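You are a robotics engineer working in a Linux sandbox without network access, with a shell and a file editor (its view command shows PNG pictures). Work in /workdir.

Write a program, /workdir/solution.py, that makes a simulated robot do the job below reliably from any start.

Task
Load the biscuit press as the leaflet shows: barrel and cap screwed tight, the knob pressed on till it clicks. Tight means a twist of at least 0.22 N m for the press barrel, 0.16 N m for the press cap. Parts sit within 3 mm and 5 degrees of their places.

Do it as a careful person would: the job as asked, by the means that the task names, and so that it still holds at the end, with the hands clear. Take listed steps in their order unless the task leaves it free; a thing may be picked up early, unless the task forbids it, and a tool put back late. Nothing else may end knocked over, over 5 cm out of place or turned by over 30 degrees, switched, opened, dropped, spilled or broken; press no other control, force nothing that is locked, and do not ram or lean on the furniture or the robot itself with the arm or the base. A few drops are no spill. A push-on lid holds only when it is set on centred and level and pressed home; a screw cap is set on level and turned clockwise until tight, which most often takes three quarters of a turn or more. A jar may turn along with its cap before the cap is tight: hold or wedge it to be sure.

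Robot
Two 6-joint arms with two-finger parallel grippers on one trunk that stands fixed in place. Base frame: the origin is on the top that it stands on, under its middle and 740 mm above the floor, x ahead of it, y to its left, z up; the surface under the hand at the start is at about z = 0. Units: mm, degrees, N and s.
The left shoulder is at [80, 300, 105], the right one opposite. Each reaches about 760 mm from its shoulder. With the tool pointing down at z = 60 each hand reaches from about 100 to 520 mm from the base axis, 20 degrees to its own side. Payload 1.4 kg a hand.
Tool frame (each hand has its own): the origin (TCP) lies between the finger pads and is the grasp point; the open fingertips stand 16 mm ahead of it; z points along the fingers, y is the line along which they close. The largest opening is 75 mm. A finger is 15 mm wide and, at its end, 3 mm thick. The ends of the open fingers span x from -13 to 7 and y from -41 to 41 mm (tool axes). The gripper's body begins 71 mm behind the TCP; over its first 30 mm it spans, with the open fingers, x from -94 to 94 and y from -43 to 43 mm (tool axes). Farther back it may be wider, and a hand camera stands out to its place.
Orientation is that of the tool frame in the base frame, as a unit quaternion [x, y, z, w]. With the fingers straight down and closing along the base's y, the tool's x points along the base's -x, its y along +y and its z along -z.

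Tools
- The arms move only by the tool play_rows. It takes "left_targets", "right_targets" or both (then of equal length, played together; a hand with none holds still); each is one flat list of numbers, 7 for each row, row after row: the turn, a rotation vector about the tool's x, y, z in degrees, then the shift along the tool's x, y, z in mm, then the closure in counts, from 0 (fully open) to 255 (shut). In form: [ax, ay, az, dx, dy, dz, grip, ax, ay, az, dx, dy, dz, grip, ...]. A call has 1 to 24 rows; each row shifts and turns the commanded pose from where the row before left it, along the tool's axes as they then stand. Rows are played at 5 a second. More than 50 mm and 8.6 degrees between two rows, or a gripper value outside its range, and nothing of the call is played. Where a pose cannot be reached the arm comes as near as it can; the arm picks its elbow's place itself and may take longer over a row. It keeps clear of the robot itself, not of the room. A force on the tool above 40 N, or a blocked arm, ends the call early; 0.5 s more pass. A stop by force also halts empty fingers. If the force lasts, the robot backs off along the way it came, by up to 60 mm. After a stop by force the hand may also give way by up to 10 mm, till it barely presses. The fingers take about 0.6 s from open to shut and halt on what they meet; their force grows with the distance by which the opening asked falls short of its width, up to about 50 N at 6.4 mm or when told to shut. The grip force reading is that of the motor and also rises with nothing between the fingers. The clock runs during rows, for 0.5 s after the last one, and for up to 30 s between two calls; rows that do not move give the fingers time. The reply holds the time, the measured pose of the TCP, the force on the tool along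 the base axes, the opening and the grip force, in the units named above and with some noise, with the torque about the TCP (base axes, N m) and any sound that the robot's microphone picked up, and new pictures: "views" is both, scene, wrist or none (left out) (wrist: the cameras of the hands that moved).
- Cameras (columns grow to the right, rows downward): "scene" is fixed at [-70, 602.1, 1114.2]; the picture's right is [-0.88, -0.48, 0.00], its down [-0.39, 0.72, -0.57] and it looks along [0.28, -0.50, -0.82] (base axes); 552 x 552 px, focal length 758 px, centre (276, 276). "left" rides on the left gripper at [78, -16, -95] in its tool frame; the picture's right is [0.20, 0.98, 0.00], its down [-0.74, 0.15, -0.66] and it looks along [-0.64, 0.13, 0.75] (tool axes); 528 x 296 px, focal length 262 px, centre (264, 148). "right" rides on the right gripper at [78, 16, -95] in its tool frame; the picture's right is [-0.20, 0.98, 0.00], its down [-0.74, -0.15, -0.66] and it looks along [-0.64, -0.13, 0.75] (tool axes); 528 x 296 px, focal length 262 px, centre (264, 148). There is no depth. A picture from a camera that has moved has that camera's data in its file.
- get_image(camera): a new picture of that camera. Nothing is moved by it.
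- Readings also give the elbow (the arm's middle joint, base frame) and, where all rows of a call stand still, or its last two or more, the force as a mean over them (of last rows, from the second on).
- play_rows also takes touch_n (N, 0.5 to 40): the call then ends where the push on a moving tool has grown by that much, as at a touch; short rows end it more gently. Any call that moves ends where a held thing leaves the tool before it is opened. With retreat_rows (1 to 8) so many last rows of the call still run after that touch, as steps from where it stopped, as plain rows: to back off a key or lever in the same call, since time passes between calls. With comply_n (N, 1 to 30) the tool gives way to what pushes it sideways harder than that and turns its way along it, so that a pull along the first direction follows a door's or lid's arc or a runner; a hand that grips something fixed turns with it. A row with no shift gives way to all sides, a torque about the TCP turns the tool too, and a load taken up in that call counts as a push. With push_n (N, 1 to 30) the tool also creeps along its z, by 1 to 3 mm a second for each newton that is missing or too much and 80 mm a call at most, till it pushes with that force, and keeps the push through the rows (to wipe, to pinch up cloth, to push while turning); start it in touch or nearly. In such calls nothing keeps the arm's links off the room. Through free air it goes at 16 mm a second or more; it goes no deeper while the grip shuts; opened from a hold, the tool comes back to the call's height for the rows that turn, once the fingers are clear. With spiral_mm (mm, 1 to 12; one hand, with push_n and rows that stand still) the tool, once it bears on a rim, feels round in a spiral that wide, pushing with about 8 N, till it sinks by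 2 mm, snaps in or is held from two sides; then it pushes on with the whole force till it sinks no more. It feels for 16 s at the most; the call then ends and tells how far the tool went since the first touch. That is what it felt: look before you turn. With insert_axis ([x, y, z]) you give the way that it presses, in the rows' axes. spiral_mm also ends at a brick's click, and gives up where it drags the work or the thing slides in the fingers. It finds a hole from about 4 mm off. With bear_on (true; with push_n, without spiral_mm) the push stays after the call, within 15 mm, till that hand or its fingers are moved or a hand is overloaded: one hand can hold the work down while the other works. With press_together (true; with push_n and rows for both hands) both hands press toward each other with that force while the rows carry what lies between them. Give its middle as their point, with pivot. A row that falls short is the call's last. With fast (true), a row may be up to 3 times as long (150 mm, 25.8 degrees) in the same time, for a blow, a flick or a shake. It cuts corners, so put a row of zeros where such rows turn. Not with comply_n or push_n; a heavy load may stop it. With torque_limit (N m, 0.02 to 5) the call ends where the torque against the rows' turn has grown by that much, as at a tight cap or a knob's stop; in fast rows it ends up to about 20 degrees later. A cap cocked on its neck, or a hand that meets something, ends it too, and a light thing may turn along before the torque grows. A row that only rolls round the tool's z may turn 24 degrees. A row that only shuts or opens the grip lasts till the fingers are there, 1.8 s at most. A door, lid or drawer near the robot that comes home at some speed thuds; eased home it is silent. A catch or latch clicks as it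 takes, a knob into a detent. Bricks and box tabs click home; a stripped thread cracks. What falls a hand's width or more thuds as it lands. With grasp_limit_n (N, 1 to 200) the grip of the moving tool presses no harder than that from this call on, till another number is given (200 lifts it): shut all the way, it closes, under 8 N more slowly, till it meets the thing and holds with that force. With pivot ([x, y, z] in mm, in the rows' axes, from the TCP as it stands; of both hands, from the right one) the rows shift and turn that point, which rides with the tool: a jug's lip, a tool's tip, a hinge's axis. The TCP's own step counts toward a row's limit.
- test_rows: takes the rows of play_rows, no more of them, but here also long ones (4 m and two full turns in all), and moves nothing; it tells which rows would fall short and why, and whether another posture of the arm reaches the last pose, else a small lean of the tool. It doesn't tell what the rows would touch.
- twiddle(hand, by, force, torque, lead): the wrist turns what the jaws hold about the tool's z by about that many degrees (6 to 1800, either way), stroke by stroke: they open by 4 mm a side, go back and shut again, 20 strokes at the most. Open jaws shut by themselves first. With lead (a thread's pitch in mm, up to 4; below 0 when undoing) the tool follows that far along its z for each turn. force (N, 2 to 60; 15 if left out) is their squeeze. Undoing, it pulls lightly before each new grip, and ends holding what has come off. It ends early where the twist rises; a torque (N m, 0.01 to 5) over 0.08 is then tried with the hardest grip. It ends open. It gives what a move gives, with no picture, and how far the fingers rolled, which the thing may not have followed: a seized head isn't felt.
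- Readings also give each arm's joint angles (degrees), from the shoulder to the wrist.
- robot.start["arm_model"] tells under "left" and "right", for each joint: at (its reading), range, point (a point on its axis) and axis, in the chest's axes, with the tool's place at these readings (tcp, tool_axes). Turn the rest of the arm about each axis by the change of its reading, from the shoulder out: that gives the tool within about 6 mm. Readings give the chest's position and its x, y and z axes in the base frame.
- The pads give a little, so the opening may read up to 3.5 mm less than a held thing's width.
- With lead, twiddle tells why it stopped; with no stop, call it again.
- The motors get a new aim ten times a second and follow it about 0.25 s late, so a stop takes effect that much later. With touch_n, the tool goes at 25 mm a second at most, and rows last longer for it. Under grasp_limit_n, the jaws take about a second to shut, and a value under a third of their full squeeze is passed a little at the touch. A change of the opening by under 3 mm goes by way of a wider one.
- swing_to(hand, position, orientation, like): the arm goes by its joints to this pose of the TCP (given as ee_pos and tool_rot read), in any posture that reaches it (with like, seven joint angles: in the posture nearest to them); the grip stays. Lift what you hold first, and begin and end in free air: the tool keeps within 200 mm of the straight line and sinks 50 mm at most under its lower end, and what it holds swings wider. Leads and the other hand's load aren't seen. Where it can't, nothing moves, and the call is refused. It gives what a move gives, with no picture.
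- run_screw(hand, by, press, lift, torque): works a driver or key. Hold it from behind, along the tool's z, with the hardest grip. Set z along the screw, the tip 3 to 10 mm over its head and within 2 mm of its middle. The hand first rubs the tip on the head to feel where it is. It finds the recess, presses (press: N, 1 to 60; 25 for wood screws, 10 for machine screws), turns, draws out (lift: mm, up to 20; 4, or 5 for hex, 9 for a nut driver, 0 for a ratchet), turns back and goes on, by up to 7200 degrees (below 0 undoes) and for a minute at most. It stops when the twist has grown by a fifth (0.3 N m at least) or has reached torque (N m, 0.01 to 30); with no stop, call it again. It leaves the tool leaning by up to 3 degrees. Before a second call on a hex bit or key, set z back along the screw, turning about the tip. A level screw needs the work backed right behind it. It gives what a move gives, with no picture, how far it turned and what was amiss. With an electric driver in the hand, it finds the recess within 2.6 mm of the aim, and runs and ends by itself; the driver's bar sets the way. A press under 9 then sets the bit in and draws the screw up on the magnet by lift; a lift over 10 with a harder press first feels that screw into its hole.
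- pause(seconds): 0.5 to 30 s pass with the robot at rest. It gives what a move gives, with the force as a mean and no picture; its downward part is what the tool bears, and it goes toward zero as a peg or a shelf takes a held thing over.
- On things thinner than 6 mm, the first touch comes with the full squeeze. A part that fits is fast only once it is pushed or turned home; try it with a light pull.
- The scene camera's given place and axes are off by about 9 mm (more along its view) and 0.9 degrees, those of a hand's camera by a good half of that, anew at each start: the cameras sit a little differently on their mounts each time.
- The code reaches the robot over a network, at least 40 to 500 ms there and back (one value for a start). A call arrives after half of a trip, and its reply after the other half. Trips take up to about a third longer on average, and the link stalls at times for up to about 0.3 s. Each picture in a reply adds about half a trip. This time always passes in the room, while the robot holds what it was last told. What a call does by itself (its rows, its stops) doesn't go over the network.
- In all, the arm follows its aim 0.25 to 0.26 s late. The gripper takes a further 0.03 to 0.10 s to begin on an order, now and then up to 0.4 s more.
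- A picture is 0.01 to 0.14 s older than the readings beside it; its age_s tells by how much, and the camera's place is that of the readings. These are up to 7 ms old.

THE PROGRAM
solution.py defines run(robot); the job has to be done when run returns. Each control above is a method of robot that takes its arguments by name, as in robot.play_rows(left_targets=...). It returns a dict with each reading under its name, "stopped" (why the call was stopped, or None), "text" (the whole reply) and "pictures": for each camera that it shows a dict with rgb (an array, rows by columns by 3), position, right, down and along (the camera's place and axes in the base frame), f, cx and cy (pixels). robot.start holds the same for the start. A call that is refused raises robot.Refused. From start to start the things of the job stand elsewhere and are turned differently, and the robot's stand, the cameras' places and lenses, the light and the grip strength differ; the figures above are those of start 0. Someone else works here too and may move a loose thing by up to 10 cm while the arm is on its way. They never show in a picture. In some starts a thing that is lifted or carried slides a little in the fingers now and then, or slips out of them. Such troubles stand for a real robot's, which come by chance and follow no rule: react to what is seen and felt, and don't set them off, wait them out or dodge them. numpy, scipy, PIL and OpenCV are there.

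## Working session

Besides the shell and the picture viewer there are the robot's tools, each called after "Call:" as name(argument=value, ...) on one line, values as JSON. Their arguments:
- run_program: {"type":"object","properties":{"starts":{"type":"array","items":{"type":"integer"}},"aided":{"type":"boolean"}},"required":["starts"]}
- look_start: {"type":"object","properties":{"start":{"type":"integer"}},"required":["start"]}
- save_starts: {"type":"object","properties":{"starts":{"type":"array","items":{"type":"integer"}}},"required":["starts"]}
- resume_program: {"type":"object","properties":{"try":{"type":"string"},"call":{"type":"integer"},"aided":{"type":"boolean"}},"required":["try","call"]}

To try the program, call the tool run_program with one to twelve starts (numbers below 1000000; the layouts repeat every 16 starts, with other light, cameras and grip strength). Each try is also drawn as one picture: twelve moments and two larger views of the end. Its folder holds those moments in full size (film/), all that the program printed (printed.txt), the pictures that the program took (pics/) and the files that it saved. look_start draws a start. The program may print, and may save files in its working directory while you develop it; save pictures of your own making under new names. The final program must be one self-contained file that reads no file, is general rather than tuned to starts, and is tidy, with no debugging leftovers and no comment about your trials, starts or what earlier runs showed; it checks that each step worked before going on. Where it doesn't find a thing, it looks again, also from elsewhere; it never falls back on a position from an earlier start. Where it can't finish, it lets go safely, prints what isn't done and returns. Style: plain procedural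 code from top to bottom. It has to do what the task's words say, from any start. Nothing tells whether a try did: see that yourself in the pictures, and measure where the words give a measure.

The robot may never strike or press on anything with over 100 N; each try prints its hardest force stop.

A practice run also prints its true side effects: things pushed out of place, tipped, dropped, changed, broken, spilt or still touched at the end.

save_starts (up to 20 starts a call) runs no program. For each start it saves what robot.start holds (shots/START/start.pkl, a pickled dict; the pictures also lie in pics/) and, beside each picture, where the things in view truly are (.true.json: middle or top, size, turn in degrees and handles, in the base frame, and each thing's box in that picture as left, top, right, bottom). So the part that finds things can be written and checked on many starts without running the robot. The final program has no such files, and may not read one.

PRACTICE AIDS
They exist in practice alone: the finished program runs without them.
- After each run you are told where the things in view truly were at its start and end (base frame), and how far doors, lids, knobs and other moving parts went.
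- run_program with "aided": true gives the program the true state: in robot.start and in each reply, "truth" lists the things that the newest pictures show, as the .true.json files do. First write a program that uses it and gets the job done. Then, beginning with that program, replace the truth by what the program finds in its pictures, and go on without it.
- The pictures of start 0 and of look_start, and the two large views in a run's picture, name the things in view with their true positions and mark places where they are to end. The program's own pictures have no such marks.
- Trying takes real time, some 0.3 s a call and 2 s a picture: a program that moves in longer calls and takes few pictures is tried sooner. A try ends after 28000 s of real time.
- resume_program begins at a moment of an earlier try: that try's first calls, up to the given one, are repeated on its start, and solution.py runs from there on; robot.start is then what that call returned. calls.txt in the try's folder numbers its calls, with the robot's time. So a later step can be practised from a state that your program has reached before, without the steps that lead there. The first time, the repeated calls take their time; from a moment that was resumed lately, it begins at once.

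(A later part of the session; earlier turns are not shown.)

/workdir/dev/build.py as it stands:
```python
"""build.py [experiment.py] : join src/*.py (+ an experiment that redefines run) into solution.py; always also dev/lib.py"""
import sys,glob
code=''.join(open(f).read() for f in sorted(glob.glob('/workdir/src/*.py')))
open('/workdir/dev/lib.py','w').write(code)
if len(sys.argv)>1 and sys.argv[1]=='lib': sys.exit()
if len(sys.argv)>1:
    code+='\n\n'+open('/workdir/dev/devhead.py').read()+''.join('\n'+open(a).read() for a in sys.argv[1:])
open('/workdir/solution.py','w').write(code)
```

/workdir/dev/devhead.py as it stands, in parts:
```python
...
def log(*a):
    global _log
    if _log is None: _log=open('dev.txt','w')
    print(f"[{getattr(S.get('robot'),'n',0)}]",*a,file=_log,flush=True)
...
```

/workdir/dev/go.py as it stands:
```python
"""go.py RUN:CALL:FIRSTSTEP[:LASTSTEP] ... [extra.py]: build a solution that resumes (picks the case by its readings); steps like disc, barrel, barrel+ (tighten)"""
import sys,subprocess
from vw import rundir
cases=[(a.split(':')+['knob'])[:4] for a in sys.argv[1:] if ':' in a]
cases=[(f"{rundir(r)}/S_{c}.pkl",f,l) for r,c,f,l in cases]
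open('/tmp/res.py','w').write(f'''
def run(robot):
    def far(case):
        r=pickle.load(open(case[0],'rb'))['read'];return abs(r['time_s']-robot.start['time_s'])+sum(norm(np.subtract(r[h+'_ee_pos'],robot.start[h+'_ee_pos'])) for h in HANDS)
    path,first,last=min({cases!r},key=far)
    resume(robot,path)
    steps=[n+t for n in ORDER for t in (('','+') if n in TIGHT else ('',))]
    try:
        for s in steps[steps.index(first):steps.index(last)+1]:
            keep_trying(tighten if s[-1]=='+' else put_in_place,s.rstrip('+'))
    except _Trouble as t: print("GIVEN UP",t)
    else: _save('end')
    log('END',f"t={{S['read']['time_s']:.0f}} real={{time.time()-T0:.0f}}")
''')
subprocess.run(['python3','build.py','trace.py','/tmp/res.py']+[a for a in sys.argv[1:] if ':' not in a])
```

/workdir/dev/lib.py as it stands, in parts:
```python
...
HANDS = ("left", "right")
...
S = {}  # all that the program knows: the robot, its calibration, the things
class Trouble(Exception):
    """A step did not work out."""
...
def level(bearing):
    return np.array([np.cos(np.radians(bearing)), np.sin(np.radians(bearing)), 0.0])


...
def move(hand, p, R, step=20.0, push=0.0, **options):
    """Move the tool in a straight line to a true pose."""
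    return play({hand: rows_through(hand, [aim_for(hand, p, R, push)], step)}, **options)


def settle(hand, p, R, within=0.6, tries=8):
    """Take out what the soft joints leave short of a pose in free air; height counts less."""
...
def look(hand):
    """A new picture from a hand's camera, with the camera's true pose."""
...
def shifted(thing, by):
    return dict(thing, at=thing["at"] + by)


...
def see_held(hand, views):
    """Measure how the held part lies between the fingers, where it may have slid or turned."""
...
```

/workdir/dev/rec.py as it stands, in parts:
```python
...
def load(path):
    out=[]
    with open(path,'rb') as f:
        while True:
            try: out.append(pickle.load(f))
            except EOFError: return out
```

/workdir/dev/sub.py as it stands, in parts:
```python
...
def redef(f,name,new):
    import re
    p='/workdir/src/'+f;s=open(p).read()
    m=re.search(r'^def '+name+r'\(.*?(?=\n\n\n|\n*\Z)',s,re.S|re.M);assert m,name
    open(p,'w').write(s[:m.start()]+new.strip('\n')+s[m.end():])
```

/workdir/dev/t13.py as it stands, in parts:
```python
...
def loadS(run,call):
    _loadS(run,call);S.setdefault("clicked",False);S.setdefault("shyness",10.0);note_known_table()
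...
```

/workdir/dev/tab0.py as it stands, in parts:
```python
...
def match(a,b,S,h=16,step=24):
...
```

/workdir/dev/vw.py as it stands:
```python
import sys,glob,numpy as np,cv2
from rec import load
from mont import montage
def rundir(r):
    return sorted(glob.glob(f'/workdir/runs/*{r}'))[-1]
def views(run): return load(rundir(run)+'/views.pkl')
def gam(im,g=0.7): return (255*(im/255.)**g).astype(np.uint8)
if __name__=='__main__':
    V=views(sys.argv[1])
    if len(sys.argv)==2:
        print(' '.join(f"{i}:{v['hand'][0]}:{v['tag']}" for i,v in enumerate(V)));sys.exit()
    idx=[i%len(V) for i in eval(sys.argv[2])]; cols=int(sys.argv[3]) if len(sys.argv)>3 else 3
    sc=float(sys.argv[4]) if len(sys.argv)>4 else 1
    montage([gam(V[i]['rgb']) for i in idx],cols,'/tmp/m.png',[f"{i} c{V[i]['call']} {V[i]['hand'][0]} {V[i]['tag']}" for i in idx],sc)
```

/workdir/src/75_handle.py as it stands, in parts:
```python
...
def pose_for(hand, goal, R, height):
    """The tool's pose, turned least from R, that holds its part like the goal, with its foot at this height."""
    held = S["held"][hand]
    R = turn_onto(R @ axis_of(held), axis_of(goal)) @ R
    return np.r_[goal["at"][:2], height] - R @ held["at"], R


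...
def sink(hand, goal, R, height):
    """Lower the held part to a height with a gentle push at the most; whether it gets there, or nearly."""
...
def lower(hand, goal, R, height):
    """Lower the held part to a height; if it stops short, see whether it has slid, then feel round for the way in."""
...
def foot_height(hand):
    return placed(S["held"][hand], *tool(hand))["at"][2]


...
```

```bash
cd /workdir; for r in 044_start83 045_start72 046_start86; do echo "== $r"; grep -v "every row" runs/$r/dev.txt | cut -c1-170 | head -70; done
```

```text
== 044_start83
[397] ===== put cocoa roll t=692 real=415
[404]   best_fits ['0l', '1l'] cocoa roll [48.5 43.3  0. ] tilt 0.0@-36 fit 0.54 | next [(90, 0.23), (90, 0.2)]
[404]   move left cost 6.7 lean 40 world 40 to press
[404]   move left cost 6.7 lean 40 world 40 to press
[407]    again ['2l'] cocoa roll fit 0.41 d [0.1 0.1 0.1]
[409]    again ['3l'] cocoa roll fit 0.38 d [0.2 0.1 0.1]
[412]    again ['4l'] cocoa roll fit 0.39 d [0.  0.2 0. ]
[415]    in hand ['5l'] held [15.5  0.2 29.1] lean 39.4 y-0.1 fit 0.44
[422]    in hand ['7l', '8r'] held [15.7  0.2 29.2] lean 39.9 y-0.2 fit 0.57
[422]    again ['7l', '8r'] ring fit 0.46 d [ 0.  -0.1 -0. ]
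[428]    lined up F [ 1.  -1.2  1.2] Tz -0.06 w 40.6 foot [ -0.2  -0.4 131.8] goal [  0.   0. 119.]
[429]    lowered 119 F [-0.5  0.5 -0.8] Tz -0.02 w 40.6 foot [ -0.2  -0.6 119.6]
[435]    again ['9l', '10r'] ring fit 0.46 d [-0.  -0.   0.1]
[435]    seated ['9l', '10r'] cocoa roll 0.22 cocoa roll [242.7  89.4  47.5] tilt 0.8@2 fit 0.24 ring [244.6  89.8   0.1]
[435] ===== end t=756 real=469
[435] END t=756 real=469
== 045_start72
[367] ===== put cap t=647 real=383
[376]   best_fits ['0r', '1r'] cap [ 264.8 -225.4   12.5] tilt 26.2@143 fit 0.65 | next [(0, np.float64(0.28)), (180, np.float64(0.26))]
[376]   move right cost 4.8 lean 20 world 6 to press
[379]    again ['2r'] cap fit 0.56 d [-0.9  0.6 -0.6]
[381]    again ['3r'] cap fit 0.53 d [-0.   0.2  0.1]
[384]    again ['4r'] cap fit 0.49 d [-0.   0.2 -0.2]
[387]    in hand ['5r'] held [ 4.6 -1.1 18.3] lean 21.5 y0.8 fit 0.40
[395]    in hand ['7l', '8r'] held [ 7.5 -0.6 14.8] lean 25.0 y0.7 fit 0.40
[395]    again ['7l', '8r'] ring fit 0.46 d [ 0.1 -0.1 -0. ]
[401]    in hand ['9l', '10r'] held [ 7.9 -0.4 14.9] lean 25.1 y0.6 fit 0.39
[401]    again ['9l', '10r'] ring fit 0.46 d [ 0.  -0.1 -0.1]
[402]    lined up F [-0.1 -0.2  0.1] Tz 0.0 w 59.1 foot [ -0.6   0.7 186.3] goal [ -0.4   0.4 183.9]
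[404]    lowered 160 F [0.3 0.8 0.9] Tz 0.02 w 59.1 foot [  0.1  -0.2 160.3]
[405]    lowered 138 F [-0.1  0.7 -0.2] Tz 0.0 w 59.1 foot [ -0.4   0.1 139.2]
[407]    in hand ['11l', '12r'] held [ 8.2 -0.5 14.6] lean 25.4 y0.5 fit 0.35
[407]    again ['11l', '12r'] ring fit 0.45 d [-0.   0.1  0.1]
[409]    lined up F [0.2 1.2 0.6] Tz 0.01 w 59.1 foot [ -0.   -0.5 132.2] goal [  0.    0.  121.6]
[410]    lowered 121.5 F [0.4 1.  4.6] Tz -0.03 w 59.1 foot [  0.   -1.1 123.8]
[416]    again ['13l', '14r'] ring fit 0.51 d [ 0.4  0.5 -0.1]
[416]    seated ['13l', '14r'] cap 0.40 cap [200.7 -52.2 120.7] tilt 1.6@-22 fit 0.47 ring [200.9 -52.6  -0.2]
[416] ===== end t=718 real=454
[416] END t=718 real=454
== 046_start86
[101] ===== put barrel t=173 real=90
[110]   best_fits ['0r', '1r'] barrel [ 298.9 -237.4   -0.2] tilt 0.1@-20 fit 0.45 | next [(180, 0.23), (90, 0.09)]
[110]   move right cost 0.7 lean 20 world 20 to press
[114]    again ['2r'] barrel fit 0.48 d [-0.3  0.   0.2]
[116]    again ['3r'] barrel fit 0.45 d [0.1 0.  0. ]
[122]    again ['4r'] barrel fit 0.43 d [ 0.1  0.  -0. ]
[125]    in hand ['5r'] held [34.4 -0.8 93.7] lean 20.5 y0.6 fit 0.42
[132]    in hand ['7l', '8r'] held [33.5 -1.4 94.2] lean 20.0 y0.5 fit 0.40
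[132]    again ['7l', '8r'] ring fit 0.54 d [0.8 0.8 0.1]
[137]    in hand ['9l', '10r'] held [34.5 -1.5 95.2] lean 20.2 y0.3 fit 0.42
[137]    again ['9l', '10r'] ring fit 0.47 d [0.1 0.2 0. ]
[138]    lined up F [-0.2 -0.6 -1.1] Tz -0.01 w 51.2 foot [ 0.3  0.1 33.4] goal [ 0.  0. 23.]
[143]    in hand ['11l', '12r'] held [34.  -1.7 95.5] lean 20.0 y0.4 fit 0.42
[152] TROUBLE the barrel does not go in < lower go_in insert put_in_place keep_trying fit 0.42
[165]   best_fits ['13l', '14l'] ring [180.   34.4   0.5] tilt 0.1@40 fit 0.67 | next [(180, 0.26)]
[165] ===== put barrel t=272 real=173
[175]    in hand ['16l', '17r'] held [34.4 -1.5 95.8] lean 20.4 y0.4 fit 0.40
[175]    again ['16l', '17r'] ring fit 0.52 d [-0.  -0.6 -0.2]
[184]    lined up F [ 1.   0.  -0.8] Tz 0.01 w 51.2 foot [ 1.2 -0.2 34.6] goal [ 0.   0.  23.7]
[185]    lowered 24 F [-0.1 -2.1 -1.1] Tz 0.0 w 51.2 foot [ 1.2 -0.1 24.2]
[191]    again ['18l', '19r'] ring fit 0.46 d [ 0.7  0.2 -0.3]
[191]    seated ['18l', '19r'] barrel 0.15 barrel [180.6  34.8  23.9] tilt 0.6@-83 fit 0.43 ring [180.7  34.1   0. ]
[191] ===== tighten barrel t=303 real=199
[196]    again ['20l'] ring fit 0.34 d [-0.3  0.4  0.3]
[206]    swing left lean 0 push 9.0 turned 199 of 200 stop False z 120.9 F [ 1.5 -0.2  7.8] Tz 0.04 w 51.2
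[217]    swing left lean 0 push 9.0 turned 199 of 200 stop False z 118.8 F [ 0.8 -1.3  6.4] Tz 0.06 w 51.2
[230]    swing left lean 0 push 9.0 turned 199 of 200 stop False z 117.5 F [ 1.4 -2.3  7. ] Tz 0.1 w 50.8
[239]    swing left lean 0 push 27.0 turned 45 of 45 stop False z 114.9 F [-1.8  1.2 23.1] Tz 0.05 w 50.8
[241]    swing left lean 0 push 27.0 turned 44 of 45 stop False z 114.7 F [-0.4 -2.6 24.6] Tz 0.04 w 50.8
[243]    swing left lean 0 push 27.0 turned 44 of 45 stop False z 113.9 F [-2.   0.  23.8] Tz 0.03 w 50.8
[245]    robot: stopped in row 3 (left hand): the torque grew by the amount asked; the commanded pose is now the measured one
[245]    swing left lean 0 push 27.0 turned 11 of 45 stop True z 116.8 F [ 0.8 -0.3 -0.4] Tz 0.02 w 50.8
[247]    robot: stopped in row 3 (left hand): the torque grew by the amount asked; the commanded pose is now the measured one
[247]    swing left lean 0 push 27.0 turned 7 of 45 stop True z 116.9 F [ 0.   0.4 -0.3] Tz 0.04 w 50.8
[249]    swing left lean 0 push 27.0 turned 8 of 12 stop False z 112.3 F [ 0.8  0.6 24.7] Tz 0.34 w 50.8
[262]    again ['21l', '22l'] ring fit 0.46 d [-1.7 -0.7 -0.2]
[262]    seated ['21l', '22l'] barrel 0.04 barrel [181.7  43.   18. ] tilt 0.2@-53 fit 0.40 ring [181.8  42.9   0.1]
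[262] ===== end t=435 real=309
[262] END t=435 real=309
```

```bash
cd /workdir/dev; cat lg.py | head -30; python3 lg.py 046_start86 136 156 r | cut -c1-200; cat t36.py | head -30
```

```text
"""lg.py RUN a b hand: readings of calls"""
import sys,numpy as np
from vw import *
L=load(rundir(sys.argv[1])+'/log.pkl');off=sum(1 for _ in open(rundir(sys.argv[1])+'/calls.txt'))-len(L)+1
h={'l':'left','r':'right'}[sys.argv[4]]
for i in range(int(sys.argv[2]),int(sys.argv[3])+1):
    n,k,r=L[i-off]
    if n=='get_image': print(i,'img',k['camera']);continue
    if n=='test_rows': print(i,'test',r['text'][:150]);continue
    t=np.array(k.get(h+'_targets',[])).reshape(-1,7)
    print(i,len(t),t[:,:6].sum(0).round(1) if len(t) else '',t[-1,6].round() if len(t) else '',{a:b for a,b in k.items() if 'targets' not in a},r[h+'_ee_pos'],'F',r[h+'_wrist_force'],'w',r[h+'_width'],'q',np.delete(r[h+'_joint angles'],2).round().astype(int),r['stopped'] or '')
136 img left
137 img right
138 1 [ 0.2 -0.2  0.  -0.6 -0.  -1. ] 255.0 {} [193.1, 23.3, 134.3] F [-0.2, -0.6, -1.1] w 51.2 q [67 10 92 60 87 -6] 
139 3 [ 0.   0.  -0.   3.1 -0.   9.5] 255.0 {} [193.1, 24.9, 130.7] F [0.4, -0.2, 2.5] w 51.2 q [67  9 93 59 87 -6] 
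140 1 [-0.1  0.8  0.   2.8  0.1  2.2] 255.0 {} [192.7, 24.4, 130.3] F [-0.3, -1.7, 2.4] w 51.2 q [67  9 93 59 87 -6] 
141 1 [-0.   0.1  0.   0.3  0.   0.3] 255.0 {} [193.0, 24.2, 130.3] F [-0.5, -0.2, 3.8] w 51.2 q [67  9 93 59 87 -6] 
142 img left
143 img right
144 1 [-0.1 -0.6 -0.1 -2.9  0.  -2.4] 255.0 {} [193.8, 24.0, 130.3] F [1.0, -1.7, 0.6] w 51.2 q [67  9 93 59 87 -6] 
145 1 [-0.1  0.8  0.   2.9  0.1  2.3] 255.0 {} [193.8, 23.9, 130.4] F [0.0, 0.6, 4.9] w 51.2 q [67  9 93 59 87 -6] 
146 1 [ 0.  -0.  -0.  -0.1 -0.  -0.1] 255.0 {} [193.3, 24.2, 130.2] F [-0.5, -0.2, 2.3] w 51.2 q [67  9 93 59 87 -6] 
147 10 [-0.1  1.4  0.1  3.9  2.  -1.2] 255.0 {} [193.1, 25.6, 130.7] F [0.4, 0.9, 3.3] w 51.2 q [67 10 92 60 87 -6] 
148 10 [-0.  -0.   0.  -1.1 -3.7 -0.1] 255.0 {} [194.8, 24.6, 130.4] F [-1.2, -0.5, 2.3] w 51.2 q [67 10 92 60 87 -6] 
149 10 [ 0.   0.  -0.   1.4  5.2 -0.2] 255.0 {} [192.8, 25.7, 130.5] F [0.3, 1.1, 3.7] w 51.2 q [67 10 92 60 88 -6] 
150 10 [-0.1 -0.   0.  -1.7 -6.6  0.4] 255.0 {} [196.0, 24.4, 130.4] F [-1.8, -2.3, 1.6] w 51.2 q [67 10 92 60 87 -6] 
151 10 [ 0.1  0.  -0.   2.1  8.  -0.5] 255.0 {} [192.2, 25.5, 130.8] F [0.8, 1.6, 3.6] w 51.2 q [68 10 92 60 88 -6] 
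152 10 [-0.1 -0.   0.  -2.5 -9.4  0.4] 255.0 {} [195.6, 24.6, 130.5] F [-0.2, -1.2, 3.0] w 51.2 q [67 10 92 60 87 -6] 
153 4 [  0.2  -2.1  -0.  -13.5   2.4 -21.6] 255.0 {} [195.7, 26.1, 144.6] F [0.7, -0.4, -1.5] w 51.2 q [67 11 88 63 87 -6] 
154 5 [ -0.2   0.2  -0.1 -14.5   0.9 -40.3] 255.0 {} [195.6, 26.0, 190.0] F [-0.8, -3.0, -2.3] w 51.2 q [67 13 75 74 87 -6] 
155 test every row is in reach
156 0   {} [195.9, 26.3, 190.5] F [-0.4, -1.4, -2.1] w 51.2 q [67 13 75 74 87 -6] 
"""t36.py RUN SCALL [idx]: views with held outline"""
from t13 import *
from vw import views
from offl import draw,montage
run=sys.argv[1];loadS(run,int(sys.argv[2]));V=views(run);ims=[]
for i in eval(sys.argv[3]):
    v=V[i];ims.append(draw(v,v['held']+members(S['things']['ring']),0.8,1))
montage(ims,int(sys.argv[4]) if len(sys.argv)>4 else 2,'/tmp/m.png',[str(i) for i in eval(sys.argv[3])],1.15)
```

```bash
cd /workdir/dev; python3 t36.py 046_start86 101 "[9,10,11,12,16,17]"; python3 lg.py 046_start86 182 186 r | cut -c1-200; grep -n "SEATS\|GRIPS\|HOVER\|BACK" ../src/*.py | head -20
```

```text
182 1 [ 0.2  0.1  0.1  0.  -0.8  1.5] 255.0 {} [192.8, 20.7, 137.3] F [0.7, 0.0, -0.9] w 51.2 q [67  8 92 60 87 -6] 
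183 1 [ 0.1  0.2 -0.2  0.6  0.8  1.6] 255.0 {} [192.4, 20.8, 135.6] F [-0.1, -0.6, 0.7] w 51.2 q [67  9 93 60 87 -6] 
184 1 [ 0.1  0.  -0.2  0.1  0.5  0.4] 255.0 {} [192.4, 20.8, 135.7] F [1.0, 0.0, -0.8] w 51.2 q [67  9 93 60 87 -6] 
185 3 [ 0.   0.  -0.   3.2  0.   9.5] 255.0 {} [192.5, 21.0, 125.3] F [-0.1, -2.1, -1.1] w 51.2 q [67  9 95 58 87 -6] 
186 1 [ 0.3 -0.   0.1 -0.2 -0.8 -0.1] 255.0 {} [192.3, 21.1, 125.3] F [-0.2, -0.7, 0.4] w 51.2 q [67  9 95 58 87 -6] 
../src/20_move.py:60:    if part and opening(hand) < GRIPS[part["name"]][0] - 6:
../src/65_plan.py:7:GRIPS = {
../src/65_plan.py:18:SEATS = {
../src/65_plan.py:27:HOVER = 16.0  # over the entry, for a last look
../src/65_plan.py:29:BACK = 45.0  # from a grasp, along the fingers
../src/65_plan.py:35:    return min(GRIPS[name][0] + 22.0, 75.0)
../src/65_plan.py:46:    return [dict(new_thing(name, depth * UP - height * R[:, 2], R), cost=max(depth - GRIPS[name][2][0][1], 0) / 2)
../src/65_plan.py:47:            for height, depth in GRIPS[name][2] for R in (facing(0, lean).T for lean in LEANS)]
../src/65_plan.py:64:    places = [p, p - BACK * R[:, :, 2], p + lift / 2, p + lift]
../src/65_plan.py:104:    at = [*S["things"]["ring"]["at"][:2], SEATS[name][stage]]
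../src/65_plan.py:105:    return dict(new_thing(name, at), lift=SEATS[name][0] + HOVER * (1 + (name == "barrel")) - at[2], in_press=True)
../src/75_handle.py:9:    width, force, _ = GRIPS[name]
../src/75_handle.py:12:    travel(hand, joints_for(hand, p - BACK * R[:, 2], R), joints_for(hand, np.array([p, p + lift]), R))
../src/75_handle.py:13:    settle(hand, p - BACK * R[:, 2], R, 2.0, 3)
../src/75_handle.py:45:    over, *onward = joints_for(hand, np.array([p + goal.get("lift", 25) * UP, p, p - BACK * R[:, 2]]), R)
../src/75_handle.py:56:    set_jaws(hand, GRIPS[name][0] + 6)
../src/75_handle.py:57:    S["grip"][hand] = counts(GRIPS[name][0] + 6 if name == "disc" else jaw_gap(name))
../src/75_handle.py:59:    move(hand, p - BACK * R[:, 2], R, 12)
../src/75_handle.py:143:    entry, release, _ = SEATS[name]
../src/75_handle.py:148:        for height in (entry - 23, SEATS["plunger"][0] + 10):
```

View /tmp/m.png

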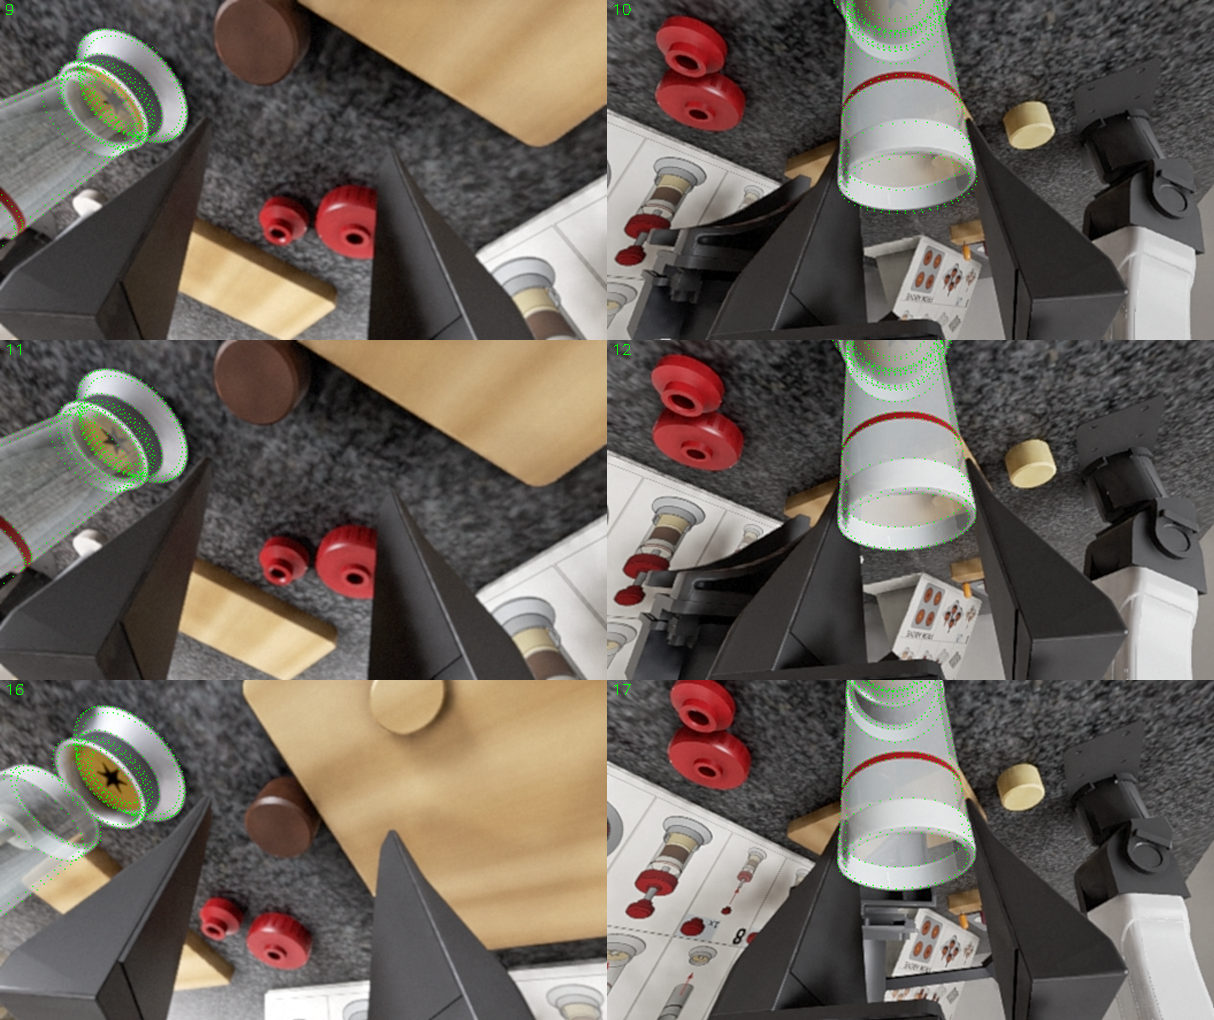

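```bash
cd /workdir/dev; python3 - <<'E'
from t13 import *
for run,c in (('043_start86',101),('046_start86',165),('046_start86',191)):
    loadS(run,c);print(run,c,S['things']['ring']['at'].round(2))
from vw import *
L=load(rundir('046_start86')+'/log.pkl')
for i,(n,k,r) in enumerate(L):
    if n=='get_image':
        t=[x for x in r.get('truth',[]) if 'ring' in x['name'] or 'barrel' in x['name']]
        print(i+101,k['camera'],[(x['name'][-6:],np.round(x.get('middle',x.get('top')),1).tolist()) for x in t])
    if i>90:break
E
sed -n 1,40p ../src/65_plan.py; cat ../src/70_look.py
```

```text
043_start86 101 [179.8  34.2   0.9]
046_start86 165 [180.   34.4   0.5]
046_start86 191 [180.7  34.1   0. ]


# --------------------------------------------------------- planning a grasp

ORDER = ("ring", "disc", "barrel", "plain roll", "cocoa roll", "plunger", "cap", "knob")
# How a part is gripped: its width there, the force, and points on its axis as (height, how far ahead of the TCP).
GRIPS = {
    "ring": (60, 35, ((23, 8), (25, 11))),
    "disc": (50, 20, ((1, 7), (1, 15))),
    "barrel": (52, 35, ((95, 4), (78, 4))),
    "plain roll": (42, 12, ((23, 8), (24, 11))),
    "cocoa roll": (42, 12, ((23, 8), (24, 11))),
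    "plunger": (12, 35, ((90, 6), (78, 6), (80, 11))),
    "cap": (60, 35, ((12, 8), (12, 11))),
    "knob": (38, 35, ((17, 8), (15, 11), (19, 11))),
}
# Heights of a part's foot over the table: where it enters the press, where it is let go, and its place.
SEATS = {
    "disc": (41, 41, 16),
    "barrel": (30, 24, 18),
    "plain roll": (128, 119, 18),
    "cocoa roll": (128, 119, 48),
    "plunger": (128, 78, 78),
    "cap": (183, 121.5, 116),
    "knob": (183, 169, 169),
}
HOVER = 16.0  # over the entry, for a last look
FINGERTIP = 16.0  # ahead of the TCP
BACK = 45.0  # from a grasp, along the fingers
LEANS = sorted([*range(-170, 181, 10), -135, -45, 45, 135])
SPINS = np.array([rot([0, 0, bearing]) for bearing in range(0, 360, 15)])


def jaw_gap(name):
    return min(GRIPS[name][0] + 22.0, 75.0)


def with_axis(part, axis):
    """The part turned about its middle to this axis, with its y level."""
    R = rot([0, 0, bearing_of(axis)]) @ rot([0, angle(axis, UP), 0])


# ------------------------------------------------------------- close looks

FOUND = 0.3  # the fit at which a part is taken as found
STILL_THERE = 0.15  # the fit at which it is taken to be where it was


@cache
def gazes():
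    """Ways to look at a place: the tool's axes, where the place is in the camera's frame, and a cost."""
    turns = [(facing(bearing, lean, bank), abs(bank) / 30) for bearing in range(0, 360, 15)
             for lean in range(-30, 46, 15) for bank in range(-45, 46, 15)]
    sides = [(0, 0), (0, 0.3)] + [(s * x, y) for x, y in ((0.45, 0.15), (0.3, 0.33), (0.65, 0.2)) for s in (1, -1)]
    spots = [(far * unit([aside, -up, 1]), far / 60 + 2 * abs(aside) + 12 * max(up - 0.15, 0))
             for far in (180, 230, 290, 350) for aside, up in sides]
    return [np.array(column) for column in zip(*((R, spot, a + b) for R, a in turns for spot, b in spots))]


def viewpoints(hand, place, name, earlier, others):
    """Joint readings from which a hand's camera sees a place well, and what each costs."""
    (R, spot, cost), (mount_c, mount_R) = gazes(), mount(hand, S["error"][hand])
    gaze = (R @ mount_R @ spot[:, :, None])[:, :, 0]
    q = joints_for(hand, place - gaze - R @ mount_c, R)
    fit = joint_room(q) > 8
    q, cost, gaze = q[fit], cost[fit], gaze[fit] / np.linalg.norm(gaze[fit], axis=1, keepdims=True)
    cost = cost + ((np.degrees(np.arccos(-gaze[:, 2])) - 45) / 20) ** 2
    cost += np.linalg.norm(q - read_joints(hand), axis=1) / 100 + S["chance"].uniform(0, 1, len(q))
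    for view in earlier:
        cost += 7 * (gaze @ unit(place - view["c"])) ** 2
    line = place - gaze[:, None] * np.arange(25, 180, 10)[:, None]
    for thing in standing(name, *BASES):
        cost += np.clip(20 - thing_distance(thing, line).min(1), 0, 20) / 4
    if others and len(q):
        points, radii = arm_balls(OTHER[hand], others[0][None], body_balls(OTHER[hand], 40))
        apart = (cdist(line[:, 3:].reshape(-1, 3), points[0]) - radii).reshape(len(line), -1).min(1)
        cost += np.clip(25 - apart, 0, 25) / 5
    options = []
    for batch in np.split(np.argsort(cost), range(40, len(q), 40)):
        if len(batch) and len(options) < 6:
            gaps = clearance(hand, q[batch], hand_balls(hand, 75), standing(), others)
            options += [{"cost": cost[k], "hand": hand, "q": q[k]} for k in batch[gaps > 25]]
    return options


def go_to_look(place, name, hands, earlier, then=()):
    """Take a camera close to a place, to another side of it than the earlier views; its hand, if one gets there.

    If the other hand is at work, it keeps room to go on through the joint readings in then.
    """
    options = []
    for k, hand in enumerate(hands):
        others = [read_joints(OTHER[hand]), *then] if S["held"][OTHER[hand]] else []
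        options += [dict(option, cost=option["cost"] + 3 * k) for option in viewpoints(hand, place, name, earlier, others)]
    for option in sorted(options, key=by_cost)[:6]:
        hand = option["hand"]
        if not S["held"][OTHER[hand]]:
            park(OTHER[hand])
        S["grip"][hand] = counts(75)
        if try_travel(hand, option["q"], [(OTHER[hand], q) for q in then], 2):
            return hand
    return None


def look_around(place, name):
    """Two close pictures of a place from different sides."""
    hands = sorted((hand for hand in HANDS if not S["held"][hand]), key=lambda hand: norm(place - foot(hand)))
    views = []
    for _ in range(2):
        chosen = go_to_look(place, name, hands, views)
        if chosen:
            views.append(look(chosen))
            hands.sort(key=lambda hand: hand != chosen)
    return views


def park(hand):
    if norm(read_joints(hand) - PARKED) > 10:
        travel(hand, PARKED)


def recognise(name, place, views):
    """A part as close views show it near a place: resting as usual or, if that fits badly, leaning on something."""
    parts = best_fits(stances(name, place), views, 18)
    if 0.05 < parts[0]["fit"] < FOUND + 0.1:
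        leaning = best_first([judged(fit_anyhow(part, views, 12, 20), views) for part in parts[:3]])[0]
        if leaning["fit"] > max(parts[0]["fit"], FOUND) + 0.08:
            return leaning
    return parts[0]


def locate(name):
    """Look closely at a part where it was last seen; if it is not there, search nearby and then everywhere."""
    places, seen = [middle(S["things"][name])] if name in S["things"] else [], []
    for search in ("known place", "nearby", "whole table", "whole table"):
        if search == "whole table":
            seen = seen + survey_views()
        if search != "known place" and seen:
            places = distinct(find_part(name, seen))
        for place in places[:3]:
            views = look_around(place, name)
            part = recognise(name, place, views)
            if part["fit"] > FOUND:
                S["things"][name] = part
                note_known_table()
                return part
            seen += views
    raise Trouble("the %s is nowhere to be seen" % name)


def distinct(parts):
    places = []
    for part in parts:
        if part["fit"] > STILL_THERE and all(norm(middle(part) - place) > 30 for place in places):
            places.append(middle(part))
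    return places


def see_again(part, views):
    """A resting part fitted to new views of its place."""
    near, wide = (fit_resting(search_thing(part, views, standing(part["name"]), shifts), views)
                  for shifts in (level_shifts(3, 1), level_shifts(16, 1.5)))
    part = wide if wide["fit"] > max(near["fit"] + 0.06, FOUND) else near
    if part["fit"] < STILL_THERE:
        raise Trouble("the %s is not where it was" % part["name"])
    return part


def see_held(hand, views):
    """Measure how the held part lies between the fingers, where it may have slid or turned."""
    p, R = tool(hand)
    held, others = S["held"][hand], standing()

    def fitted(guess):
        return fit_thing(guess, views, others, [3, 0.4, 3, 0.5, 6, 0.5], R, (3, 2, 2, 1.5, 1.2))

    part = fitted(placed(held, p, R))
    for reach, better in ((9, 0.04), (30, 0.08)):
        shifts = level_shifts(reach, 1.5)[:, [0, 2, 1]] @ R.T
        turned = [placed(held, p, R @ rot([0, turn, 0])) for turn in range(-24, 25, 4)]
        slid = fitted(best_first([search_thing(guess, views, others, shifts) for guess in turned])[0])
        part = slid if slid["fit"] > part["fit"] + better else part
        if part["fit"] > FOUND:
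            break
    S["held"][hand] = in_frame(part, p, R)
    for view in views:
        view["held"] = [part]


def shows(view, part):
    """Whether a view has a fair share of a part's outline in sight."""
    points, _ = seen_edges(part, view, in_the_way(part, view, standing(part["name"])), 4.0)
    return len(points) > 0 and in_sight(view, project(view, points)).sum() > 50


def see_press(views):
    """Measure anew where the press stands, and the plunger in it, if the views show it."""
    ring = S["things"]["ring"]
    if any(shows(view, ring) for view in views):
        ring = S["things"]["ring"] = see_again(ring, views)
    if "plunger" in S["press"] and "cap" not in S["press"]:
        plunger = fit_thing(placed(S["press"]["plunger"], ring["at"], ring["R"]), views, standing("plunger"),
                            [1, 1, 0.5, 0.5, 0.5, 0.1], widths=(3, 2, 1.5, 1.2))
        S["press"]["plunger"] = in_frame(plunger, ring["at"], ring["R"])


def gold_astray(view):
    """How much of the disc's colour shows in the ring's mouth where a disc that lies flat would not show."""
    mouth, flat = np.zeros((2, *view["rgb"].shape[:2]), np.uint8)
    paint_hull(mouth, view, S["things"]["ring"]["at"] + circle(RADIUS["disc"] + 3, HEIGHT["ring"], 36))
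    paint_hull(flat, view, seat("disc", 2)["at"] + circle(RADIUS["disc"], HEIGHT["disc"], 36))
    shown = (mouth > 0) & ~finger_mask(view)
    return colour_mask(view, "gold")[shown & (flat == 0)].sum() / (flat[shown].sum() + 100)


def seated_error(name, height, views):
    """How far a part at the press is from this height and from upright, as a share of what is allowed."""
    expected = new_thing(name, [*S["things"]["ring"]["at"][:2], height])
    others = standing(name)
    part = search_thing(expected, views, others, np.arange(-8, 8.1)[:, None] * UP)
    part = fit_thing(part, views, others, [1.5, 1.5, 3, 2, 2, 0.1], widths=(3, 2, 1.5, 1.2))
    if name == "disc" and (part["fit"] < FOUND or max(map(gold_astray, views)) > 0.17) or part["fit"] < STILL_THERE:
        return np.inf
    return max(abs(part["at"][2] - height) / 2.5, angle(axis_of(part), UP) / 4)Traceback (most recent call last):
  File "<stdin>", line 9, in <module>
    return _wrapfunc(a, 'round', decimals=decimals, out=out)
    return _wrapit(obj, method, *args, **kwds)
    result = getattr(arr, method)(*args, **kwds)
TypeError: unsupported operand type(s) for *: 'NoneType' and 'float'
```

```bash
cd /workdir/dev; cat ../src/20_move.py; python3 - <<'E'
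import glob,re
for d in sorted(glob.glob('/workdir/runs/04[2-6]*')+glob.glob('/workdir/runs/029*')):
    L=open(d+'/dev.txt').read().split('\n');prev=None;what=''
    for l in L:
        m=re.match(r'\[(\d+)\]',l)
        if not m: continue
        n=int(m[1])
        if '=====' in l: what=l.split('=====')[1].split(' t=')[0]
        if ('lowered' in l or 'does not go in' in l) and prev is not None and n-prev>4: print(d[-11:],what,n-prev,l[:110])
        if 'every row' not in l and 'in hand' not in l or 1: prev=n
E
```

```text
# ------------------------------------------------------------------ motion

SOFTNESS = np.degrees(1 / np.array([80.0, 80, 80, 10, 10, 10]))  # of the joints, in degrees for a N m


def call(name, **arguments):
    try:
        reply = getattr(S["robot"], name)(**arguments)
    except S["robot"].Refused as refusal:
        S["aim"] = {hand: read_pose(hand) for hand in HANDS}
        raise Trouble("a call was refused (%s)" % refusal) from refusal
    S["read"].update({k: v for k, v in reply.items() if k != "pictures"})
    S["clicked"] |= bool(re.search("snap|click", reply["text"]))
    return reply


def counts(width):
    return float(np.clip(255 * (1 - width / 75), 0, 255))


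def rows_through(hand, poses, step):
    """Rows that lead the arm's aim through these poses (as read), in even steps."""
    rows, (p0, R0) = [], S["aim"][hand]
    for p1, R1 in poses:
        turn = rotvec(R0.T @ R1)
        n = int(max(1, np.ceil(norm(turn) / 8.4), np.ceil(norm(p1 - p0) / step)))
        for i in range(n):
            shift = (R0 @ rot(turn * i / n)).T @ (p1 - p0) / n
            rows.append([*(turn / n), *shift, S["grip"][hand]])
        p0, R0 = p1, R1
    S["aim"][hand] = (p0, R0)
    return rows


def still(hand, n=1):
    return [[0.0] * 6 + [S["grip"][hand]]] * n


def play(rows, **options):
    """Play rows for one hand or both; the reply of the last call."""
    n = max(len(r) for r in rows.values())
    rows = {hand: r + still(hand, n - len(r)) for hand, r in rows.items()}
    for i in range(0, n, 24):
        targets = {hand + "_targets": [float(x) for row in r[i:i + 24] for x in row] for hand, r in rows.items()}
        reply = call("play_rows", **targets, **options)
        if reply["stopped"] or "out of reach" in reply["text"]:
            S["aim"].update({hand: read_pose(hand) for hand in rows})
            break
    for hand in rows:
        check_hold(hand)
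    if "out of reach" in reply["text"]:
        raise Trouble("an arm fell short of its aim")
    return reply


def check_hold(hand):
    part = S["held"][hand]
    if part and opening(hand) < GRIPS[part["name"]][0] - 6:
        S["held"][hand], S["things"][part["name"]] = None, resting(part["name"], tool(hand)[0])
        raise Trouble("the %s slipped out of the fingers" % part["name"])


def levers(hand, q):
    """The joints' torques for each N and N m that the tool bears on something with."""
    p, _, joints = forward(hand, q)
    return np.array([np.r_[np.cross(axis, p - at) / 1000, axis] for at, axis in joints])


def stiffness(hand):
    """The N that it takes to lift the tool by a millimetre."""
    return 0.001 / (np.radians(SOFTNESS) @ levers(hand, read_joints(hand))[:, 2] ** 2)


def aim_for(hand, p, R, push=0.0):
    """The aim that brings the tool to a true pose and has it push straight down there."""
    q = joints_for(hand, p, R)
    if joint_room(q) < -3:
        raise Trouble("a pose is out of the %s arm's reach" % hand)
    return forward(hand, q + S["lag"][hand] - push * SOFTNESS * levers(hand, q)[:, 2])[:2]


def move(hand, p, R, step=20.0, push=0.0, **options):
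    """Move the tool in a straight line to a true pose."""
    return play({hand: rows_through(hand, [aim_for(hand, p, R, push)], step)}, **options)


def settle(hand, p, R, within=0.6, tries=8):
    """Take out what the soft joints leave short of a pose in free air; height counts less."""
    for _ in range(tries):
        p0, R0 = tool(hand)
        if norm((p - p0) * [1, 1, 0.4]) < within and norm(rotvec(R0.T @ R)) < 1:
            return
        S["lag"][hand] = np.clip(S["lag"][hand] + 0.8 * (joints_for(hand, p, R) - joints_for(hand, p0, R0)), -4, 4)
        move(hand, p, R)


def set_jaws(hand, width, **options):
    S["grip"][hand] = counts(width)
    return play({hand: still(hand)}, **options)
029_start60  put cap 11 [421]    lowered 121.5 F [-0.3 -2.1 -2. ] Tz 0.02 w 58.5 foot [ -2.9  -2.  121.9]
029_start65  put knob 12 [523] TROUBLE the knob does not go in < lower go_in insert put_in_place keep_trying run fit 0.54
042_start71  put barrel 10 [150]    lowered 24 F [ 0.6  1.2 -0.9] Tz 0.03 w 51.6 foot [ 1.9  2.5 23.4]
042_start84  put cap 12 [427] TROUBLE the cap does not go in < lower go_in insert put_in_place keep_trying run fit 0.23
043_start81  put barrel 8 [170] TROUBLE the barrel does not go in < lower go_in insert put_in_place keep_trying run fit 0.50
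043_start81  put barrel 12 [250] TROUBLE the barrel does not go in < lower go_in insert put_in_place keep_trying run fit 0.52
043_start81  put cap 12 [561] TROUBLE the cap does not go in < lower go_in insert put_in_place keep_trying run fit 0.20
043_start81  put cap 12 [598] TROUBLE the cap does not go in < lower go_in insert put_in_place keep_trying run fit 0.18
043_start86  put barrel 12 [151] TROUBLE the barrel does not go in < lower go_in insert put_in_place keep_trying run fit 0.45
043_start89  put cap 12 [409] TROUBLE the cap does not go in < lower go_in insert put_in_place keep_trying run fit 0.16
046_start86  put barrel 9 [152] TROUBLE the barrel does not go in < lower go_in insert put_in_place keep_trying fit 0.42
```

```bash
cd /workdir/dev; python3 - <<'E'
from sub import *
redef('75_handle.py','lower','''def lower(hand, goal, R, height):
    """Lower the held part to a height; if it stops short, see whether it has slid, and try a little to each side."""
    if sink(hand, goal, R, height):
        return
    see_held(hand, [look(camera) for camera in HANDS])
    for aside, bearing in [(0, 0), (0, 0), *product([2.2], (0, 180, 60, 240, 120, 300))]:
        aim = shifted(goal, aside * level(bearing))
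        p, R = pose_for(hand, aim, R, foot_height(hand) + 4)
        move(hand, p, R, 4)
        settle(hand, p, R, tries=3)
        if sink(hand, aim, R, height):
            return
    raise Trouble("the %s does not go in" % goal["name"])
''')
E
cat sub.py; grep -n "^def lower" -A16 ../src/75_handle.py; python3 go.py "043_start86:101:barrel:barrel" "043_start81:117:barrel:barrel" "043_start81:571:cap:cap" "043_start81:183:barrel:barrel"; grep -v "every row" ../runs/043_start81/dev.txt | cut -c1-150 | grep -n "=====\|TROUBLE"
```

```text
def sub(f,a,b):
    p='/workdir/src/'+f;s=open(p).read();assert s.count(a)==1,(f,a,s.count(a));open(p,'w').write(s.replace(a,b))
def redef(f,name,new):
    import re
    p='/workdir/src/'+f;s=open(p).read()
    m=re.search(r'^def '+name+r'\(.*?(?=\n\n\n|\n*\Z)',s,re.S|re.M);assert m,name
    open(p,'w').write(s[:m.start()]+new.strip('\n')+s[m.end():])
91:def lower(hand, goal, R, height):
92-    """Lower the held part to a height; if it stops short, see whether it has slid, and try a little to each side."""
93-    if sink(hand, goal, R, height):
94-        return
95-    see_held(hand, [look(camera) for camera in HANDS])
96-    for aside, bearing in [(0, 0), (0, 0), *product([2.2], (0, 180, 60, 240, 120, 300))]:
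97-        aim = shifted(goal, aside * level(bearing))
98-        p, R = pose_for(hand, aim, R, foot_height(hand) + 4)
99-        move(hand, p, R, 4)
100-        settle(hand, p, R, tries=3)
101-        if sink(hand, aim, R, height):
102-            return
103-    raise Trouble("the %s does not go in" % goal["name"])
104-
105-
106-def line_up(hand, name, R, height, on_rod=False):
107-    """Hold the part at a height over the press's mouth, or its rod, as both cameras see them."""
13:[30] ===== put ring t=53 real=357
22:[65] ===== put disc t=135 real=429
32:[96] TROUBLE the disc slipped out of the fingers < check_hold play move line_up go_in insert put_in_place keep_trying run fit 0.61
34:[110] ===== put disc t=218 real=510
37:[117] ===== put barrel t=233 real=526
52:[170] TROUBLE the barrel does not go in < lower go_in insert put_in_place keep_trying run fit 0.50
54:[183] ===== put barrel t=339 real=646
58:[203] TROUBLE the ring is not where it was < see_again see_press line_up go_in insert put_in_place keep_trying run fit 0.14
64:[224] ===== put barrel t=419 real=740
68:[250] TROUBLE the barrel does not go in < lower go_in insert put_in_place keep_trying run fit 0.52
70:[263] ===== put barrel t=495 real=822
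87:[317] ===== tighten barrel t=572 real=893
102:[381] ===== put plain roll t=703 real=1010
116:[428] ===== put cocoa roll t=773 real=1066
131:[470] ===== put plunger t=838 real=1123
150:[516] ===== put cap t=906 real=1187
160:[561] TROUBLE the cap does not go in < lower go_in insert put_in_place keep_trying run fit 0.20
162:[571] ===== put cap t=1034 real=1341
166:[598] TROUBLE the cap does not go in < lower go_in insert put_in_place keep_trying run fit 0.18
168:[608] ===== put cap t=1131 real=1474
182:[638] ===== tighten cap t=1198 real=1562
198:[713] ===== put knob t=1342 real=1697
```

Call:
resume_program(try="043_start86", call=101, aided=true)

```text
start 86: the program ran to its end; ended at 231 s after 44 calls; force stops 0; side effects: none; picture: runs/047_start86/film.png
truly, at the start (base frame, mm): press foot ring middle [228.0, 14.0, 15.0], turned -39.0 degrees; star disc middle [233.0, 206.0, 31.0], turned -91.0 degrees; plain dough roll middle [142.0, 215.0, 15.0], turned 155.0 degrees; cocoa dough roll middle [261.0, 118.0, 15.0], turned -139.0 degrees; press plunger middle [158.0, -137.0, 53.0], turned 52.0 degrees; press barrel middle [293.0, -247.0, 55.0], turned 165.0 degrees; press cap middle [372.0, 26.0, 12.0], turned 31.0 degrees; plunger knob middle [324.0, -8.0, 13.0], turned -122.0 degrees; dough board middle [301.0, 205.0, 15.0], turned -91.0 degrees; biscuit press leaflet middle [554.0, 146.0, 133.0], turned -90.0 degrees; press parts board middle [305.0, -140.0, 9.0], turned -90.0 degrees; grape juice pipette middle [286.0, 529.0, 37.0], turned -90.0 degrees; pipette rack middle [265.0, 530.0, 15.0], turned -90.0 degrees; grape juice pipette middle [242.0, 531.0, 37.0], turned -90.0 degrees; four cup tin middle [265.0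, 675.0, 14.0], turned -90.0 degrees; cake feeding leaflet middle [514.0, 725.0, 133.0], turned -90.0 degrees
truly, at the end (base frame, mm): press foot ring middle [185.0, 28.0, 15.0], turned -42.0 degrees; star disc middle [184.0, 28.0, 17.0], turned -82.0 degrees; plain dough roll middle [142.0, 215.0, 15.0], turned 155.0 degrees; cocoa dough roll middle [261.0, 118.0, 15.0], turned -139.0 degrees; press plunger middle [158.0, -137.0, 53.0], turned 52.0 degrees; press barrel middle [185.0, 28.0, 79.0], turned -130.0 degrees; press cap middle [372.0, 26.0, 12.0], turned 31.0 degrees; plunger knob middle [324.0, -8.0, 13.0], turned -122.0 degrees; dough board middle [301.0, 205.0, 15.0], turned -91.0 degrees; press parts board middle [305.0, -140.0, 9.0], turned -90.0 degrees; biscuit press leaflet middle [554.0, 146.0, 133.0], turned -90.0 degrees; grape juice pipette middle [286.0, 529.0, 37.0], turned -90.0 degrees; apple juice pipette middle [330.0, 530.0, 37.0], turned -90.0 degrees; grape juice pipette middle [242.0, 531.0, 37.0], turned -90.0 degrees; pipette rack middle [265.0, 530.0, 15.0], turned -90.0 degrees
```

Call:
resume_program(try="043_start81", call=117, aided=true)

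```text
start 81: the program ran to its end; ended at 347 s after 67 calls; force stops 0; side effects: none; picture: runs/048_start81/film.png
truly, at the start (base frame, mm): press foot ring middle [221.0, -108.0, 15.0], turned 98.0 degrees; star disc middle [231.0, 102.0, 31.0], turned -91.0 degrees; plain dough roll middle [224.0, 4.0, 15.0], turned -71.0 degrees; cocoa dough roll middle [288.0, 207.0, 15.0], turned -81.0 degrees; press plunger middle [366.0, -337.0, 53.0], turned -108.0 degrees; press barrel middle [316.0, -129.0, 55.0], turned -5.0 degrees; press cap middle [373.0, -27.0, 12.0], turned 8.0 degrees; plunger knob middle [396.0, -130.0, 13.0], turned 65.0 degrees; press parts board middle [305.0, -240.0, 9.0], turned -90.0 degrees; apple juice pipette middle [330.0, 430.0, 37.0], turned -90.0 degrees; pipette rack middle [265.0, 430.0, 15.0], turned -90.0 degrees; dough board middle [299.0, 101.0, 15.0], turned -91.0 degrees; biscuit press leaflet middle [563.0, -44.0, 133.0], turned -90.0 degrees; cake feeding leaflet middle [514.0, 625.0, 133.0], turned -90.0 degrees
truly, at the end (base frame, mm): press foot ring middle [109.0, -73.0, 15.0], turned 105.0 degrees; star disc middle [111.0, -72.0, 17.0], turned -111.0 degrees; plain dough roll middle [224.0, 4.0, 15.0], turned -71.0 degrees; cocoa dough roll middle [288.0, 207.0, 15.0], turned -81.0 degrees; press plunger middle [366.0, -337.0, 53.0], turned -108.0 degrees; press barrel middle [109.0, -73.0, 79.0], turned 40.0 degrees; press cap middle [373.0, -27.0, 12.0], turned 8.0 degrees; plunger knob middle [396.0, -130.0, 13.0], turned 65.0 degrees; dough board middle [299.0, 101.0, 15.0], turned -91.0 degrees; press parts board middle [305.0, -240.0, 9.0], turned -90.0 degrees; apple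 juice pipette middle [198.0, 429.0, 37.0], turned -90.0 degrees; grape juice pipette middle [242.0, 431.0, 37.0], turned -90.0 degrees; pipette rack middle [265.0, 430.0, 15.0], turned -90.0 degrees; biscuit press leaflet middle [563.0, -44.0, 133.0], turned -90.0 degrees
Trying again, for the ring is not where it was
```

```bash
cd /workdir; for r in 047_start86 048_start81; do echo "== $r"; grep -v "every row" runs/$r/dev.txt | cut -c1-170 | head -70; done
```

```text
== 047_start86
[101] ===== put barrel t=173 real=0
[110]   best_fits ['0r', '1r'] barrel [ 298.9 -237.4   -0.2] tilt 0.1@-5 fit 0.46 | next [(180, 0.23), (90, 0.09)]
[110]   move right cost 0.7 lean 20 world 20 to press
[113]    again ['2r'] barrel fit 0.47 d [-0.2 -0.   0.1]
[115]    again ['3r'] barrel fit 0.45 d [-0.  -0.   0.1]
[118]    again ['4r'] barrel fit 0.42 d [ 0.1  0.1 -0. ]
[121]    in hand ['5r'] held [31.8 -1.2 91.8] lean 20.1 y0.4 fit 0.41
[128]    in hand ['7l', '8r'] held [31.3 -1.4 92.6] lean 19.8 y0.4 fit 0.40
[128]    again ['7l', '8r'] ring fit 0.51 d [ 0.2  0.3 -0.2]
[137]    lined up F [ 0.6 -0.6 -1.3] Tz 0.01 w 51.5 foot [-0.1 -0.1 35.1] goal [ 0.   0.  23.2]
[139]    lowered 24 F [ 0.3 -0.4 -0.9] Tz 0.02 w 51.5 foot [ 0.  -0.3 24.2]
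[145]    again ['9l', '10r'] ring fit 0.46 d [ 0.4 -1.  -0.7]
[145]    seated ['9l', '10r'] barrel 0.11 barrel [180.4  34.   23.9] tilt 0.4@-101 fit 0.43 ring [180.3  33.6   0.1]
[145] ===== end t=231 real=47
[145] END t=231 real=47
== 048_start81
[117] ===== put barrel t=233 real=100
[123]   best_fits ['0r', '1r'] barrel [ 315.4 -125.8   -0.2] tilt 0.1@-56 fit 0.39 | next [(180, 0.19), (90, 0.09)]
[123]    anyhow barrel [ 315.4 -125.6   -0.3] tilt 0.2@-75 fit 0.39
[123]    anyhow barrel [ 315.6 -126.1  109.6] tilt 179.8@103 fit 0.32
[123]    anyhow barrel [ 385.9 -129.6   18.7] tilt 71.5@160 fit 0.16
[123]   move right cost 0.7 lean 20 world 20 to press
[127]    again ['2r'] barrel fit 0.40 d [-0.4 -0.2  0.1]
[129]    again ['3r'] barrel fit 0.38 d [-0.   0.   0.1]
[131]    again ['4r'] barrel fit 0.35 d [-0.1 -0.1  0.1]
[134]    in hand ['5r'] held [26.4 -0.4 77.5] lean 20.0 y0.2 fit 0.37
[141]    in hand ['7l', '8r'] held [30.3  0.1 98.9] lean 12.4 y-0.0 fit 0.24
[141] TROUBLE the ring is not where it was < see_again see_press line_up go_in insert put_in_place keep_trying fit 0.14
[154]   best_fits ['9l', '10l'] ring [171.4 -83.8  29.9] tilt 180.0@34 fit 0.04 | next [(0, 0.03)]
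[154]   best_fits ['9l', '10l'] ring [107.8 -74.7   0. ] tilt 0.1@1 fit 0.70 | next [(180, 0.25), (0, 0.18)]
[161]   best_fits ['11l', '12l'] ring [107.5 -74.6   0. ] tilt 0.0@-31 fit 0.68 | next [(180, 0.33)]
[161] ===== put barrel t=315 real=182
[170]    in hand ['14l', '15r'] held [ 35.5   0.1 113.9] lean 18.7 y-0.0 fit 0.42
[170]    again ['14l', '15r'] ring fit 0.49 d [ 0.1 -0.6  0. ]
[175]    in hand ['16l', '17r'] held [ 35.4   0.1 113.8] lean 18.6 y0.0 fit 0.39
[175]    again ['16l', '17r'] ring fit 0.44 d [-0.1 -0.2  0.1]
[177]    lined up F [ 0.   0.1 -0.4] Tz 0.0 w 50.5 foot [ 0.1  0.2 33.5] goal [ 0.   0.  23.9]
[178]    lowered 24 F [-1.3  0.4  0.4] Tz -0.01 w 50.5 foot [ 0.6  0.8 24.7]
[184]    again ['18l', '19r'] ring fit 0.45 d [ 0.   0.7 -0.2]
[184]    seated ['18l', '19r'] barrel 0.06 barrel [107.5 -74.5  23.8] tilt 0.2@-16 fit 0.43 ring [107.6 -74.7  -0.1]
[184] ===== end t=347 real=214
[184] END t=347 real=214
```

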